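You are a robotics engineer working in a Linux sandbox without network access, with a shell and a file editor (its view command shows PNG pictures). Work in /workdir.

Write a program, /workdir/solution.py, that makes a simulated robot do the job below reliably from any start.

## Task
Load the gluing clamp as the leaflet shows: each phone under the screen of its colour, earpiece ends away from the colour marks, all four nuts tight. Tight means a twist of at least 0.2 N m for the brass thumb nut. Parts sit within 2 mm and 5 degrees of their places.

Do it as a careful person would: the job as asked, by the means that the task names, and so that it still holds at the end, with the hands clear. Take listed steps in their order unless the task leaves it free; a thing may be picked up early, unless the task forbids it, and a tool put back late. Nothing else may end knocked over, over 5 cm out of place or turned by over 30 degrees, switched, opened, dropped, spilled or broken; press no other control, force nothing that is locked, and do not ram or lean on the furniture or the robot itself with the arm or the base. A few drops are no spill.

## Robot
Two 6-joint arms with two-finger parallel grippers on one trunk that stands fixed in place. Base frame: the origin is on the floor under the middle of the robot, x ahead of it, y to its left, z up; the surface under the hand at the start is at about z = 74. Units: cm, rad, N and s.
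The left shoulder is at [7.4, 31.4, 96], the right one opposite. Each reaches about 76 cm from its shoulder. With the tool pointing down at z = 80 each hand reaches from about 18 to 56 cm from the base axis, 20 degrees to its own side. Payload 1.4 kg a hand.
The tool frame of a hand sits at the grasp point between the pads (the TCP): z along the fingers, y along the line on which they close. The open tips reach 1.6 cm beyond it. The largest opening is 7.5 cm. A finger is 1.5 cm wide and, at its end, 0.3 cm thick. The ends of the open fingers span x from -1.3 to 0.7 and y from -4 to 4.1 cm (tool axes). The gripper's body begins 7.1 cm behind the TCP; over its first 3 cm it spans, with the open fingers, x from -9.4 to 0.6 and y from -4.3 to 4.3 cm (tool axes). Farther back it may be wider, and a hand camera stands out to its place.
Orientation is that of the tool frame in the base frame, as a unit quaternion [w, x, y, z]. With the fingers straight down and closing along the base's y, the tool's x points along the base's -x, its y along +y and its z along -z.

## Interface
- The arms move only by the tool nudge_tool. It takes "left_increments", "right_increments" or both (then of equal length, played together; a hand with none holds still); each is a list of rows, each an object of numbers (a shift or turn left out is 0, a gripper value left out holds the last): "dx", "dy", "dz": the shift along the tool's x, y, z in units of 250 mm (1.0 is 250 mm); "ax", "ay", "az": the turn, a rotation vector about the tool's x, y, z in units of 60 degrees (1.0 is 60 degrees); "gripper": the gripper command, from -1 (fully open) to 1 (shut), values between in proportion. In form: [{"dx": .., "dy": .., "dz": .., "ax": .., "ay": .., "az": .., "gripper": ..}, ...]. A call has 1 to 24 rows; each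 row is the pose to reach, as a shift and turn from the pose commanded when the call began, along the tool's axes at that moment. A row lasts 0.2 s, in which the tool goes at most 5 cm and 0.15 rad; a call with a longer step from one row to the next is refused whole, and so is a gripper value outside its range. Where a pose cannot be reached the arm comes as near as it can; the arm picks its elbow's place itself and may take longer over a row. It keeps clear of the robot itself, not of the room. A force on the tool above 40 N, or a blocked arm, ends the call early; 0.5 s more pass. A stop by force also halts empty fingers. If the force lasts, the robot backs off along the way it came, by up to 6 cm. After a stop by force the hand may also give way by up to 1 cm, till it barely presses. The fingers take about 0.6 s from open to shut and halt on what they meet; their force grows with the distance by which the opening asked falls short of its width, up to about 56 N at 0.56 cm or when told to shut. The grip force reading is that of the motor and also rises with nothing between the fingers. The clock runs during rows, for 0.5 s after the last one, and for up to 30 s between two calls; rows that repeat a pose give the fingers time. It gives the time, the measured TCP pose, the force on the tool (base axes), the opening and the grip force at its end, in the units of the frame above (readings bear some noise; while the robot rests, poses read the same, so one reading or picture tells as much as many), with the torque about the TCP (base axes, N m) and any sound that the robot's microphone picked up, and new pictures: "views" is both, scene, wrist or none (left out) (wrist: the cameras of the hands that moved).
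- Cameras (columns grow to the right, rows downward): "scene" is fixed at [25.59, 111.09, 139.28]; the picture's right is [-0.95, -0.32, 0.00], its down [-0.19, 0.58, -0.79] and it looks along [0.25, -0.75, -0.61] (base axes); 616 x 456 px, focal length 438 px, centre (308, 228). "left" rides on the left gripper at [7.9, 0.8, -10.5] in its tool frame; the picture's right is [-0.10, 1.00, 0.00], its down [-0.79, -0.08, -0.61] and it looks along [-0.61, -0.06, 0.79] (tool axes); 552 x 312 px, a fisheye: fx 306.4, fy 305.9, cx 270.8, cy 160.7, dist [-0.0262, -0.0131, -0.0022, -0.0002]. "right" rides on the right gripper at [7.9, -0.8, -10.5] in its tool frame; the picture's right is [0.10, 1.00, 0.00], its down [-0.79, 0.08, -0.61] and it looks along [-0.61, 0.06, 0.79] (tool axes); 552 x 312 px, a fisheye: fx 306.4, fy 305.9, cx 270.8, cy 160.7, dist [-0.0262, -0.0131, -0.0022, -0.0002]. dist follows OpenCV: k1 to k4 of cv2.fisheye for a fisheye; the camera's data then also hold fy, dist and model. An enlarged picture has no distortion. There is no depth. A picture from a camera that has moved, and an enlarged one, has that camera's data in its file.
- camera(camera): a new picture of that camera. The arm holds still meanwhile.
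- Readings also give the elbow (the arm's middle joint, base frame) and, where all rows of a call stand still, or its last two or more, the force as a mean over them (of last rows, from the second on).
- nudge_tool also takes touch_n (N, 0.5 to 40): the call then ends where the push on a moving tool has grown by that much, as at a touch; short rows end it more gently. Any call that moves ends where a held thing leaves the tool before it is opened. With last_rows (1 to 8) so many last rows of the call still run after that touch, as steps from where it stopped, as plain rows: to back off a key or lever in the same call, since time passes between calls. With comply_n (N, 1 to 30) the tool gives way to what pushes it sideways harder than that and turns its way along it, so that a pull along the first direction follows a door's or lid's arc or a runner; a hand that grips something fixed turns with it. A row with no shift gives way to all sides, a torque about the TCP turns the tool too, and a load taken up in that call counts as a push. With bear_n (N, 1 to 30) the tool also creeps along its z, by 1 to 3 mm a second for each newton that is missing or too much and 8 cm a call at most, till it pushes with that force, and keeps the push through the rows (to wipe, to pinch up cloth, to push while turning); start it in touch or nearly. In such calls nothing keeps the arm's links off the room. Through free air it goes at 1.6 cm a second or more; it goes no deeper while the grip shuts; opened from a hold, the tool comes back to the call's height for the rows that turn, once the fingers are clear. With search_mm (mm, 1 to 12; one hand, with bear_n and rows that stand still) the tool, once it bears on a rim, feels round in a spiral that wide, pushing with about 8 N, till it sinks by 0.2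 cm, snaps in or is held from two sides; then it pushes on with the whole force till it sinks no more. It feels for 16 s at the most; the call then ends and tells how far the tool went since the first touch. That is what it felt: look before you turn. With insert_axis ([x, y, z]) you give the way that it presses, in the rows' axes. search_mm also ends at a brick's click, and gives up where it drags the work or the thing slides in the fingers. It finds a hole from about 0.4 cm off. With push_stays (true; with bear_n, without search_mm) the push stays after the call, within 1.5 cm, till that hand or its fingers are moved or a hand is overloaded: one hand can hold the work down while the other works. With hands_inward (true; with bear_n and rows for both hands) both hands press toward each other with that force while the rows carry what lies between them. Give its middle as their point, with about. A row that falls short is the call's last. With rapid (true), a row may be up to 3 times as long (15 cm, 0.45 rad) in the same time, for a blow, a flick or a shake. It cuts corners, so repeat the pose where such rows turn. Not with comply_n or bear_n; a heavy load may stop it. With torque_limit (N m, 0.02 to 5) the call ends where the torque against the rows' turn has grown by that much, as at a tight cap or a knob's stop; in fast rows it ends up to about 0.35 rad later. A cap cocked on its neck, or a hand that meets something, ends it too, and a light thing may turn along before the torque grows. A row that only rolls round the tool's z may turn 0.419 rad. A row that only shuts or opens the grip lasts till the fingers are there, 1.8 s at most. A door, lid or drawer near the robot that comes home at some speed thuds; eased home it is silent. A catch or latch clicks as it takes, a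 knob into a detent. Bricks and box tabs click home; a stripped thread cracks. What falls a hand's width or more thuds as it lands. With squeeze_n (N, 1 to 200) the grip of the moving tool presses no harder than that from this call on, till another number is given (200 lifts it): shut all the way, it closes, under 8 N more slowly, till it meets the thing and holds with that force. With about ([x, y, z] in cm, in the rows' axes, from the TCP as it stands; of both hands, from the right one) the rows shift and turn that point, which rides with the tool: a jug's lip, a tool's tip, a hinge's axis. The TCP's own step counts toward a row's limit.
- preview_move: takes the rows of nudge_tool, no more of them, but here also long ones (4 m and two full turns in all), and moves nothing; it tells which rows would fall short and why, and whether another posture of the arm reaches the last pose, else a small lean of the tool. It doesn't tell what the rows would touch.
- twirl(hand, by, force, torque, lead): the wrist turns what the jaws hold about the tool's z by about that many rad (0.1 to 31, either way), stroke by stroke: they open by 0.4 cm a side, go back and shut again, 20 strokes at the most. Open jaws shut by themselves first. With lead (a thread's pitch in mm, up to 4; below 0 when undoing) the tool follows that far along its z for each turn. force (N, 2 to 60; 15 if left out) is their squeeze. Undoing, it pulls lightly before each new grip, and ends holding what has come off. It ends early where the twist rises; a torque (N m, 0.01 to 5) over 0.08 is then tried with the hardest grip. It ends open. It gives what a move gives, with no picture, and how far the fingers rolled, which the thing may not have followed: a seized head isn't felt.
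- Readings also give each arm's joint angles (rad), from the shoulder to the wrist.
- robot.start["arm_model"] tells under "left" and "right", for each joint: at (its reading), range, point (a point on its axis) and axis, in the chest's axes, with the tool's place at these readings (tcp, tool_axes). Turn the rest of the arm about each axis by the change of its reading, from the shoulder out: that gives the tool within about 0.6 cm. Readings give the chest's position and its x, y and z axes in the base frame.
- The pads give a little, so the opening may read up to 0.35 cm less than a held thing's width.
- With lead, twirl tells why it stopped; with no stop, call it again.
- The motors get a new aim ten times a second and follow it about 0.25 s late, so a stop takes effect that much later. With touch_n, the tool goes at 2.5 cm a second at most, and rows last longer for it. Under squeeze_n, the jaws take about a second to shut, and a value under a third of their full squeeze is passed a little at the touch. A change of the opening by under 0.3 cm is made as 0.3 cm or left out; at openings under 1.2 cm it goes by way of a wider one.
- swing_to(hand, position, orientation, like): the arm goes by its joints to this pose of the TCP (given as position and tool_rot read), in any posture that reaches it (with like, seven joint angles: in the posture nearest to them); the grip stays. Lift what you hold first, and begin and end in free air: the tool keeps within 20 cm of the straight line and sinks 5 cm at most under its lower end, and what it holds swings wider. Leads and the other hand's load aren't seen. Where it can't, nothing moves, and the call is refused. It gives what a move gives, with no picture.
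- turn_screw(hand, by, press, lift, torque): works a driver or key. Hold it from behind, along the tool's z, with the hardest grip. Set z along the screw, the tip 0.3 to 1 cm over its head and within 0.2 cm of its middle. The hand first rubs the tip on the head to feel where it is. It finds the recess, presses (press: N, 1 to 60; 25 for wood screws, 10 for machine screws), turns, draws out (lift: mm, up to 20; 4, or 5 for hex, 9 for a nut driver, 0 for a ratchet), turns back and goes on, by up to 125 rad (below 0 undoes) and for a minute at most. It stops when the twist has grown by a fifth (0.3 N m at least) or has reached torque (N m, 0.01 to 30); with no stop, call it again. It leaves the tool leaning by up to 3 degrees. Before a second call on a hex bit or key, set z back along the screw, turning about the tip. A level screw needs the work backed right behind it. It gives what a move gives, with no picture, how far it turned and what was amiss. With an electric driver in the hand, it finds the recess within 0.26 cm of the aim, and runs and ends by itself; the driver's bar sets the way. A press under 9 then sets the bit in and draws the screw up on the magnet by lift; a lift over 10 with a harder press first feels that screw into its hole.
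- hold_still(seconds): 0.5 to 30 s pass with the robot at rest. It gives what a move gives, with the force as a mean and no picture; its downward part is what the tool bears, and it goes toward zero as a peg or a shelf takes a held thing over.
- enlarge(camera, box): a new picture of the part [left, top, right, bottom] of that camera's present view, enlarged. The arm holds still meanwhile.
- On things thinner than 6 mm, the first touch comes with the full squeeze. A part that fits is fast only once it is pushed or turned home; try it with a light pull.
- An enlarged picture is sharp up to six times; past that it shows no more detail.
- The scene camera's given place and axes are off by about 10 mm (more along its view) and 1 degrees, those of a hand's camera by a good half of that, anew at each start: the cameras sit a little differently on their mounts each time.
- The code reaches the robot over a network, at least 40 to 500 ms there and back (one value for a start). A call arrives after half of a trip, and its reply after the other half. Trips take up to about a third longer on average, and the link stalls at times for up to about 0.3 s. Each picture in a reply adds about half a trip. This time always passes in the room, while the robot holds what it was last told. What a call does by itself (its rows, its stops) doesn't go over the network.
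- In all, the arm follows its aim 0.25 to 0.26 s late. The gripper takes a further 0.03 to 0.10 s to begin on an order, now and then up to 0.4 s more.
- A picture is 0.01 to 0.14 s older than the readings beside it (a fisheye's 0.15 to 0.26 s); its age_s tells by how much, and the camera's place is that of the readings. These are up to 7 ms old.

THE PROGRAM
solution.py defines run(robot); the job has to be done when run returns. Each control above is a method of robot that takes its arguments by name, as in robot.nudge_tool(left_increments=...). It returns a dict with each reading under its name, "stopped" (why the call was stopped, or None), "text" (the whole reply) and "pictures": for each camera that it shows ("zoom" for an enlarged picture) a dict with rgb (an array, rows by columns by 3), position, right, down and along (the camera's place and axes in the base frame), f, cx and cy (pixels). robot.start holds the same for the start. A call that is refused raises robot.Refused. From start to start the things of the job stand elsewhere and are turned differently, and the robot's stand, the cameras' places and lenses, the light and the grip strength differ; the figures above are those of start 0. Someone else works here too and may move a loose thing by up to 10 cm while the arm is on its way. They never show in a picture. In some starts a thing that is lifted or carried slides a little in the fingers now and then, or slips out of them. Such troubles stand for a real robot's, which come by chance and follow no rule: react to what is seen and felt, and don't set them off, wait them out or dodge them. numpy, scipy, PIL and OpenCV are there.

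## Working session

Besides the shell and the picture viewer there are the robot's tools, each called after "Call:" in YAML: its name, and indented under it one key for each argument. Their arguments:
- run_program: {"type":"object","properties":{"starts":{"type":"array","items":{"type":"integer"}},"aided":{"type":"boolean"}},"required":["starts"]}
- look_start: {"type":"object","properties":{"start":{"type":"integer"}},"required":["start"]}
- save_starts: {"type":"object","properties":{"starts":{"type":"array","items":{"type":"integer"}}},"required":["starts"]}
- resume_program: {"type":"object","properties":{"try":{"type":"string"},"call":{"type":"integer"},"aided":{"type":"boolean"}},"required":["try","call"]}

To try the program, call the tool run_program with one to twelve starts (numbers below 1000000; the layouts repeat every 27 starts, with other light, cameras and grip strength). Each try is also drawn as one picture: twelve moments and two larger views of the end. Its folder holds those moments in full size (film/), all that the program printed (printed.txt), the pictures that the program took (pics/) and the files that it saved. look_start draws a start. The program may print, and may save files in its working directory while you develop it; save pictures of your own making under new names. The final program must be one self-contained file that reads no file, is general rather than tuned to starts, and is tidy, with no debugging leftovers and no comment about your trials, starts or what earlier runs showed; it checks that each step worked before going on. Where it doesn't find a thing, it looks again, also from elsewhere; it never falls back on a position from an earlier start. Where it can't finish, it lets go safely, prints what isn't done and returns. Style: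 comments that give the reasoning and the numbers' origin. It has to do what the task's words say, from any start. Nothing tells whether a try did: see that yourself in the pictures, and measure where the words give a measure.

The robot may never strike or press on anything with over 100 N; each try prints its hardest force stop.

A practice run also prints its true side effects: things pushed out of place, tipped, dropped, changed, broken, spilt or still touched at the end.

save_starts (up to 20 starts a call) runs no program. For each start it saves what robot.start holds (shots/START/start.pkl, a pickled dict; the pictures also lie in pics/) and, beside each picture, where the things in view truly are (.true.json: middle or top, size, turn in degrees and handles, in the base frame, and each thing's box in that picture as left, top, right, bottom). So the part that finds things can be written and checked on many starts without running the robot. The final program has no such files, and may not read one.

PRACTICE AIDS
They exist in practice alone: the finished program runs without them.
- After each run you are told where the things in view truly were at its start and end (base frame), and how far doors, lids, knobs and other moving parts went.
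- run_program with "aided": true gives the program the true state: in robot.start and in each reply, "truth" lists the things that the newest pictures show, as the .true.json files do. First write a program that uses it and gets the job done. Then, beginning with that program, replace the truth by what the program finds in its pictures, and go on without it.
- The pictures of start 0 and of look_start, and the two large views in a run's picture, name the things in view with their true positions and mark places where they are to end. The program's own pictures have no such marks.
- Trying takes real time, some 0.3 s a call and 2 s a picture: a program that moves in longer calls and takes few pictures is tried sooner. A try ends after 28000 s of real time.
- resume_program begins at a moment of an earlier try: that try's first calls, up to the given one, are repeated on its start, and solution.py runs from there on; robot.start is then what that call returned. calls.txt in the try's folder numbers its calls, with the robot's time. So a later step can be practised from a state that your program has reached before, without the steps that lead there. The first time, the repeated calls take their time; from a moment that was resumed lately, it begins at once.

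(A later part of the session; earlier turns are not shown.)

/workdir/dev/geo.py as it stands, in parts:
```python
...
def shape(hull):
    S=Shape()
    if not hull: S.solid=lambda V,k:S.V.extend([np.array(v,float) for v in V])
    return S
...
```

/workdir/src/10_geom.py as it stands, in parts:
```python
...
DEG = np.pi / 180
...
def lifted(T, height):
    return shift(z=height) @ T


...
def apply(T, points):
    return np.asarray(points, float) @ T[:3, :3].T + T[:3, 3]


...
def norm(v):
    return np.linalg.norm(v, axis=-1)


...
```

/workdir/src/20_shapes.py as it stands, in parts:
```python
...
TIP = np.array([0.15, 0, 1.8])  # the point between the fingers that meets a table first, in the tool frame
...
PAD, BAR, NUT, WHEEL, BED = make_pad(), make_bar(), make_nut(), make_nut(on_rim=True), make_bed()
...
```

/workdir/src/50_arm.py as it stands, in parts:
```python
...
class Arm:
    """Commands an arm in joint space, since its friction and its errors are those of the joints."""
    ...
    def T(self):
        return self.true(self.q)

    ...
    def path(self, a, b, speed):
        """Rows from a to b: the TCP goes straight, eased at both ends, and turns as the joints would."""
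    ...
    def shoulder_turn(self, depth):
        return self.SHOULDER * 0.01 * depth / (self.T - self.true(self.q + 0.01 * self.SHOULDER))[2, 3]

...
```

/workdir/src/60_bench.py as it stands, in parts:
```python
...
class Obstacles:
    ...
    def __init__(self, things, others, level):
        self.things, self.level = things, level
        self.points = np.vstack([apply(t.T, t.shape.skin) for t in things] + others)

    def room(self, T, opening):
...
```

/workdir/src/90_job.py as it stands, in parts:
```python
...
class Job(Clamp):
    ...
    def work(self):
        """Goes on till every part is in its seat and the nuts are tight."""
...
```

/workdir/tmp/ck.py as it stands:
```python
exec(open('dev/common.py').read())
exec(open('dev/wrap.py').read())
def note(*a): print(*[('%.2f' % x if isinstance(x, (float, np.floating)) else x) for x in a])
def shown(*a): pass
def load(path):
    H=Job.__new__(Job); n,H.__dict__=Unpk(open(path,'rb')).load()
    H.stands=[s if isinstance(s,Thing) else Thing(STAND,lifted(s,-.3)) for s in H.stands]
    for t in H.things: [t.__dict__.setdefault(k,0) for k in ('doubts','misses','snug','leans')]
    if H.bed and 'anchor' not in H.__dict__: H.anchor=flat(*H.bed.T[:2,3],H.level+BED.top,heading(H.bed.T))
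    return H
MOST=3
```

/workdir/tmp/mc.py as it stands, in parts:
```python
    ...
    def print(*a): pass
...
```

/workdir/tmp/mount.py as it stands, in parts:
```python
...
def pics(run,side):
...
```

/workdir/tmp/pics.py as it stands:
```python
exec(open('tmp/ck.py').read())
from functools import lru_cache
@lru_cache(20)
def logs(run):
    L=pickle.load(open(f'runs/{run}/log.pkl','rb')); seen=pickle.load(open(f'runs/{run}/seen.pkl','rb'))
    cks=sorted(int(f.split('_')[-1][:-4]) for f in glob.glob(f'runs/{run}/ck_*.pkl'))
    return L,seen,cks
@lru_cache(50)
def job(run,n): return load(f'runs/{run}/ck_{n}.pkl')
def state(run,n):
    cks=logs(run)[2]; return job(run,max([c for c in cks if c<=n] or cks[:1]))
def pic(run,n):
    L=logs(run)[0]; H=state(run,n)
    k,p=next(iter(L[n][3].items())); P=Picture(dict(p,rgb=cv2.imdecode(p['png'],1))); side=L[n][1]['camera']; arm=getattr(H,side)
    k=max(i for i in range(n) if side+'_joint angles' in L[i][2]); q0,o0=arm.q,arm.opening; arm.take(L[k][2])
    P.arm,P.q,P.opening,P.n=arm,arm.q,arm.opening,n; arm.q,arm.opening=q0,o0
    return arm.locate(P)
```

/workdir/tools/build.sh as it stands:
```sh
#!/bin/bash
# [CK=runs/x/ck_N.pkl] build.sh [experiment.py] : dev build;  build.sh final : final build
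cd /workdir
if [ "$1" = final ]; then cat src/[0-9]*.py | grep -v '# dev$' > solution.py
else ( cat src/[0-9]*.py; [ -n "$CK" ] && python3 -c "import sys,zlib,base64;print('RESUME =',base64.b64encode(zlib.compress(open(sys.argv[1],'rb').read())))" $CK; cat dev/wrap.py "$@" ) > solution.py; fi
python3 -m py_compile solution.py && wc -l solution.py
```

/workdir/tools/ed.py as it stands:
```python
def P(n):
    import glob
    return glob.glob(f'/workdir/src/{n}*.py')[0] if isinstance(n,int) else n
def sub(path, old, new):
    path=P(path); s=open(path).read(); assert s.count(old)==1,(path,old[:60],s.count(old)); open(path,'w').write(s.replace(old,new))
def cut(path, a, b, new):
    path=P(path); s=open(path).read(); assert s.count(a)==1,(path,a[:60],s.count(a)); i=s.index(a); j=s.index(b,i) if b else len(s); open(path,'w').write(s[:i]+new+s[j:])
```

View /workdir/tmp/a.png

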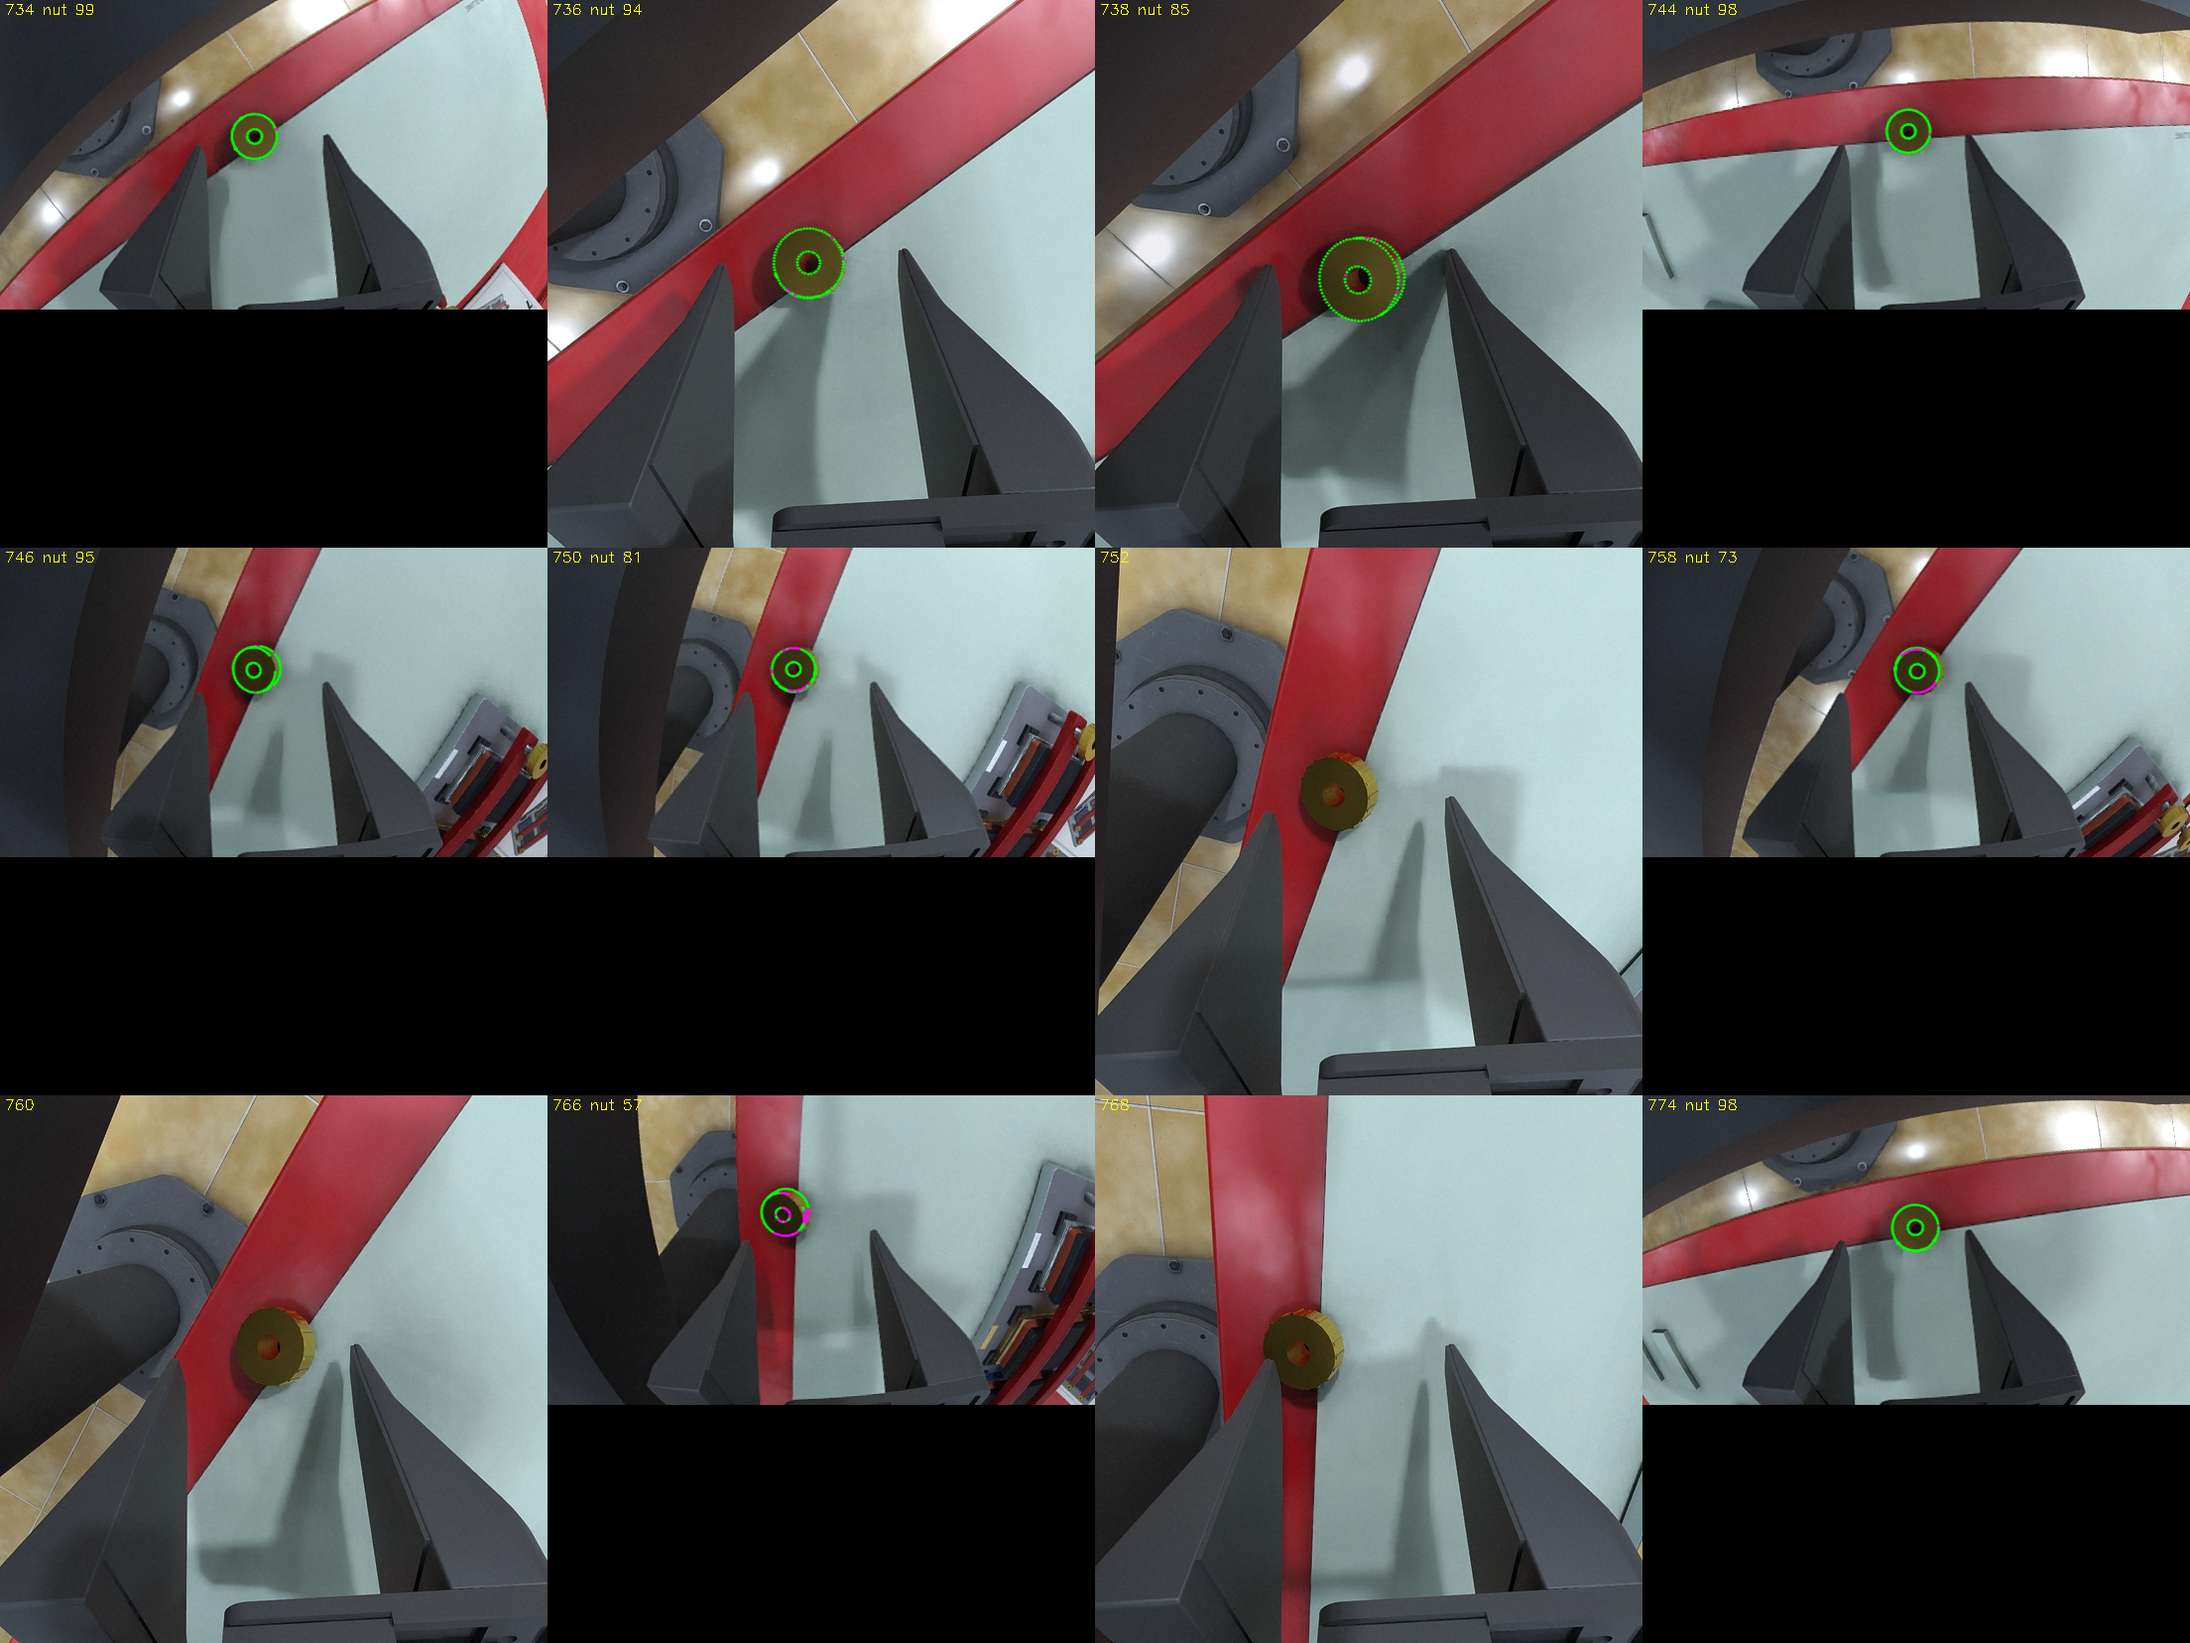

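```bash
cd /workdir; cat > tmp/e35.py <<'E'
import sys; sys.path.insert(0,'tools')
from ed import *
sub(60,'''        self.points = np.vstack([apply(t.T, t.shape.skin) for t in things] + others)
''','''        # Seen from afar, a thin part may seem sunk into the mat, and would then not count.
        poses = [lifted(t.T, max(0, level + 0.4 + t.shape.thick - t.T[2, 3]) * (t.seat is None)) for t in things]
        self.points = np.vstack([apply(T, t.shape.skin) for T, t in zip(poses, things)] + others)
''')
E
python3 tmp/e35.py; tools/build.sh; cat > tmp/smoke2.py <<'E'
exec(open('tmp/pics.py').read())
import sys,types,time
run,ck=sys.argv[1],int(sys.argv[2])
H=state(run,ck)
def note(*a):
    if str(a[0]).split()[0] in('PLAN','RELAY','RAKE','TROUBLE','CHECK','rolled','far','LAGS','PULL','DRAW','UNSETTLE','room','STROKE'): print(*[('%.2f' % x if isinstance(x, (float, np.floating)) else x) for x in a][:6],flush=True)
def ckpt(*a): pass
MOST=10
def play(self,aims,opening=None,**k):
    aims=np.array(aims); self.aim=aims[-1]
    if len(aims)!=2 or opening is not None or getattr(self,'force',0): self.q=self.aim-self.bias
    self.reply=dict(self.reply)
    if opening is not None:
        tip=apply(self.T,TIP); t=min(H.things,key=lambda t:norm(t.T[:3,3]-tip)-.3*t.shape.half[0])
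        self.opening=max(opening,2*t.shape.half[1]-(.2 if t.shape is PAD else .1))
    nut=min((t for t in H.things if t.shape is NUT),key=lambda t:norm(t.T[:3,3]-apply(self.T,TIP)))
    self.reply['left_moment']=[0,0,.6 if nut.turned>36 and self.opening<3 else .05]; self.reply[self.side+'_ft_force']=[0,0,0]
def follow(self,rows,**k): play(self,[r+self.bias for r in rows]*3,**k)
def hop(self,q): self.q=q; self.aim=q+self.bias
def pulse(self,t): self.q=self.q+t; self.aim=self.rest
def lower(self,d): self.q=self.q+self.shoulder_turn(d); self.aim=self.rest+self.SHOULDER*2*DEG
Arm.play,Arm.follow,Arm.hop,Arm.pulse,Arm.lower,Arm.lower_further=play,follow,hop,pulse,lower,lower
Arm.drag=lambda s,w:None
class Pic:
    def sight(s,shape,T,*a): return types.SimpleNamespace(T=T,share=1,colour=1,cover=1,count=200,merit=1,spread=np.eye(6))
Arm.look=lambda s,b=None:Pic()
H.spot=lambda p,t,*a:p.sight(t.shape,t.T); H.spot_bed=lambda p:True
T0=time.time()
try: H.work(); print('done',time.time()-T0)
except Trouble as e: print('TROUBLE',e)
E
(timeout 560 python3 tmp/smoke2.py 030_start22 60 > tmp/s1.txt 2>&1 &) ; timeout 560 python3 tmp/smoke2.py 030_start23 60 > tmp/s2.txt 2>&1; cut -c1-110 tmp/s1.txt | awk '!/STROKE|CHECK/' | head -90; echo; cut -c1-110 tmp/s2.txt | grep -E "TROUBLE|rolled|far|LAGS|done|Error|line|STROKE" | uniq | head -30
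```

```text
2538 solution.py
PLAN gold phone [44.05 39.96 74.79] to [0.00 0.00 0.62] hold
PLAN white phone [43.98 49.21 74.62] to [0.00 8.40 0.62] hold
RELAY left blue phone [41.98 64.90 75.11] to [44.62 50.04 74.89]
PLAN blue phone [44.56 50.01 74.74] to [ 0.00 -8.40  0.62] hold
PLAN white screen [42.50 -1.91 75.37] to [0.00 8.40 0.92] hold
PLAN blue screen [ 42.26 -10.87  75.56] to [ 0.00 -8.40  0.92] hold
RELAY right gold screen [ 42.05 -19.98  75.28] to [42.50 -1.91 75.37]
PLAN gold screen [42.43 -1.96 75.20] to [0.00 0.00 0.92] hold
PLAN pad [60.04 39.54 74.98] to [0.00 8.40 1.72] hold
PLAN pad [60.18 48.71 74.96] to [0.00 0.00 1.72] hold
PLAN pad [64.39 62.21 75.10] to [ 0.00 -8.40  1.72] hold
PLAN platen [58.81 -2.15 75.00] to [0.00 8.40 2.52] hold
RELAY right platen [ 58.59 -11.22  74.89] to [42.50 -1.91 75.87]
PLAN platen [42.43 -1.96 75.69] to [0.00 0.00 2.52] hold
RELAY right platen [ 54.70 -23.78  74.83] to [42.50 -1.91 75.87]
PLAN platen [42.43 -1.96 75.69] to [ 0.00 -8.40  2.52] hold
PLAN bar [45.38 18.92 75.16] to [-3.60  0.00  3.52] hold
rolled 0.00
far bar 9.74 9.00
LAGS [4.10 0.30] [0.00 0.00 0.00 0.00 0.00 0.00]
PULL [-3.60 13.30  5.10] 4 39.00 [0.00 0.00 0.00] 5.40
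LAGS [0.12 0.30] [-2.02  0.45  0.00  0.00  0.00  8.57]
far bar 3.05 4.00
PLAN bar [40.95 19.16 75.18] to [3.60 0.00 3.52] hold
rolled 4.00
PLAN nut [34.83 27.08 75.66] to [ 3.60 13.30  5.70] hold
PLAN nut [37.12 32.56 75.69] to [  3.60 -13.30   5.70] hold
PLAN nut [34.26  2.88 75.91] to [-3.60 13.30  5.70] hold
PLAN nut [34.72 20.00 75.59] to [ -3.60 -13.30   5.70] hold
DRAW [-3.60 13.30] 32.38 0.05 6:0.00 13:0.00
DRAW [ -3.60 -13.30] 31.38 0.05 6:0.00 13:0.00
DRAW [-3.60 13.30] 34.75 0.05 6:0.00 13:0.00

rolled 1.00
far bar 11.32 9.00
LAGS [4.10 0.30] [0.00 0.00 0.00 0.00 0.00 0.00]
LAGS [0.12 0.30] [-2.02  0.46  0.00  0.00  0.00  8.57]
far bar 4.07 3.00
rolled 3.00
STROKE [-3.60 13.30  5.70] -12.71 0.00 [ 85.94 -85.94]
STROKE [ -3.60 -13.30   5.70] -8.22 34.00 [ 50.13 -50.13]
STROKE [-3.60 13.30  5.70] -11.98 0.00 [ 71.62 -71.62]
STROKE [ -3.60 -13.30   5.70] -8.22 34.00 [ 50.13 -50.13]
STROKE [-3.60 13.30  5.70] -11.98 0.00 [ 71.62 -71.62]
STROKE [ -3.60 -13.30   5.70] -8.22 34.00 [ 50.13 -50.13]
STROKE [-3.60 13.30  5.70] -11.98 0.00 [ 71.62 -71.62]
STROKE [ -3.60 -13.30   5.70] -8.22 34.00 [ 50.13 -50.13]
STROKE [-3.60 13.30  5.70] -11.98 0.00 [ 71.62 -71.62]
STROKE [ -3.60 -13.30   5.70] -8.22 34.00 [ 50.13 -50.13]
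STROKE [ 3.60 13.30  5.70] -12.25 16.00 [ 85.94 -85.94]
STROKE [  3.60 -13.30   5.70] -4.42 43.00 [ 35.81 -35.81]
STROKE [ 3.60 13.30  5.70] -11.59 16.00 [ 71.62 -71.62]
STROKE [  3.60 -13.30   5.70] -4.42 43.00 [ 35.81 -35.81]
STROKE [ 3.60 13.30  5.70] -11.59 16.00 [ 71.62 -71.62]
STROKE [  3.60 -13.30   5.70] -4.42 43.00 [ 35.81 -35.81]
STROKE [ 3.60 13.30  5.70] -11.59 16.00 [ 71.62 -71.62]
STROKE [  3.60 -13.30   5.70] -4.42 43.00 [ 35.81 -35.81]
STROKE [ 3.60 13.30  5.70] -11.59 16.00 [ 71.62 -71.62]
STROKE [  3.60 -13.30   5.70] -4.42 43.00 [ 35.81 -35.81]
STROKE [-3.60 13.30  5.70] -11.98 0.00 [ 71.62 -71.62]
STROKE [ -3.60 -13.30   5.70] -8.22 34.00 [ 50.13 -50.13]
STROKE [ 3.60 13.30  5.70] -11.59 16.00 [ 71.62 -71.62]
STROKE [  3.60 -13.30   5.70] -4.42 43.00 [ 35.81 -35.81]
```

```bash
cd /workdir; tail -n 2 tmp/s1.txt tmp/s2.txt | cut -c1-120; awk 'length>120 && !/# dev/' src/*.py; tools/build.sh; python3 -m py_compile solution.py; python3 -m pyflakes solution.py 2>/dev/null | head; cp -r src src_bak_031
```

```text
==> tmp/s1.txt <==
DRAW [  3.60 -13.30] 36.84 0.05 6:0.55 [0.41 0.10 1.54]
done 16.681618213653564

==> tmp/s2.txt <==
DRAW [  3.60 -13.30] 36.84 0.05 6:0.55 [0.41 0.10 1.74]
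done 13.45559287071228
2538 solution.py
```

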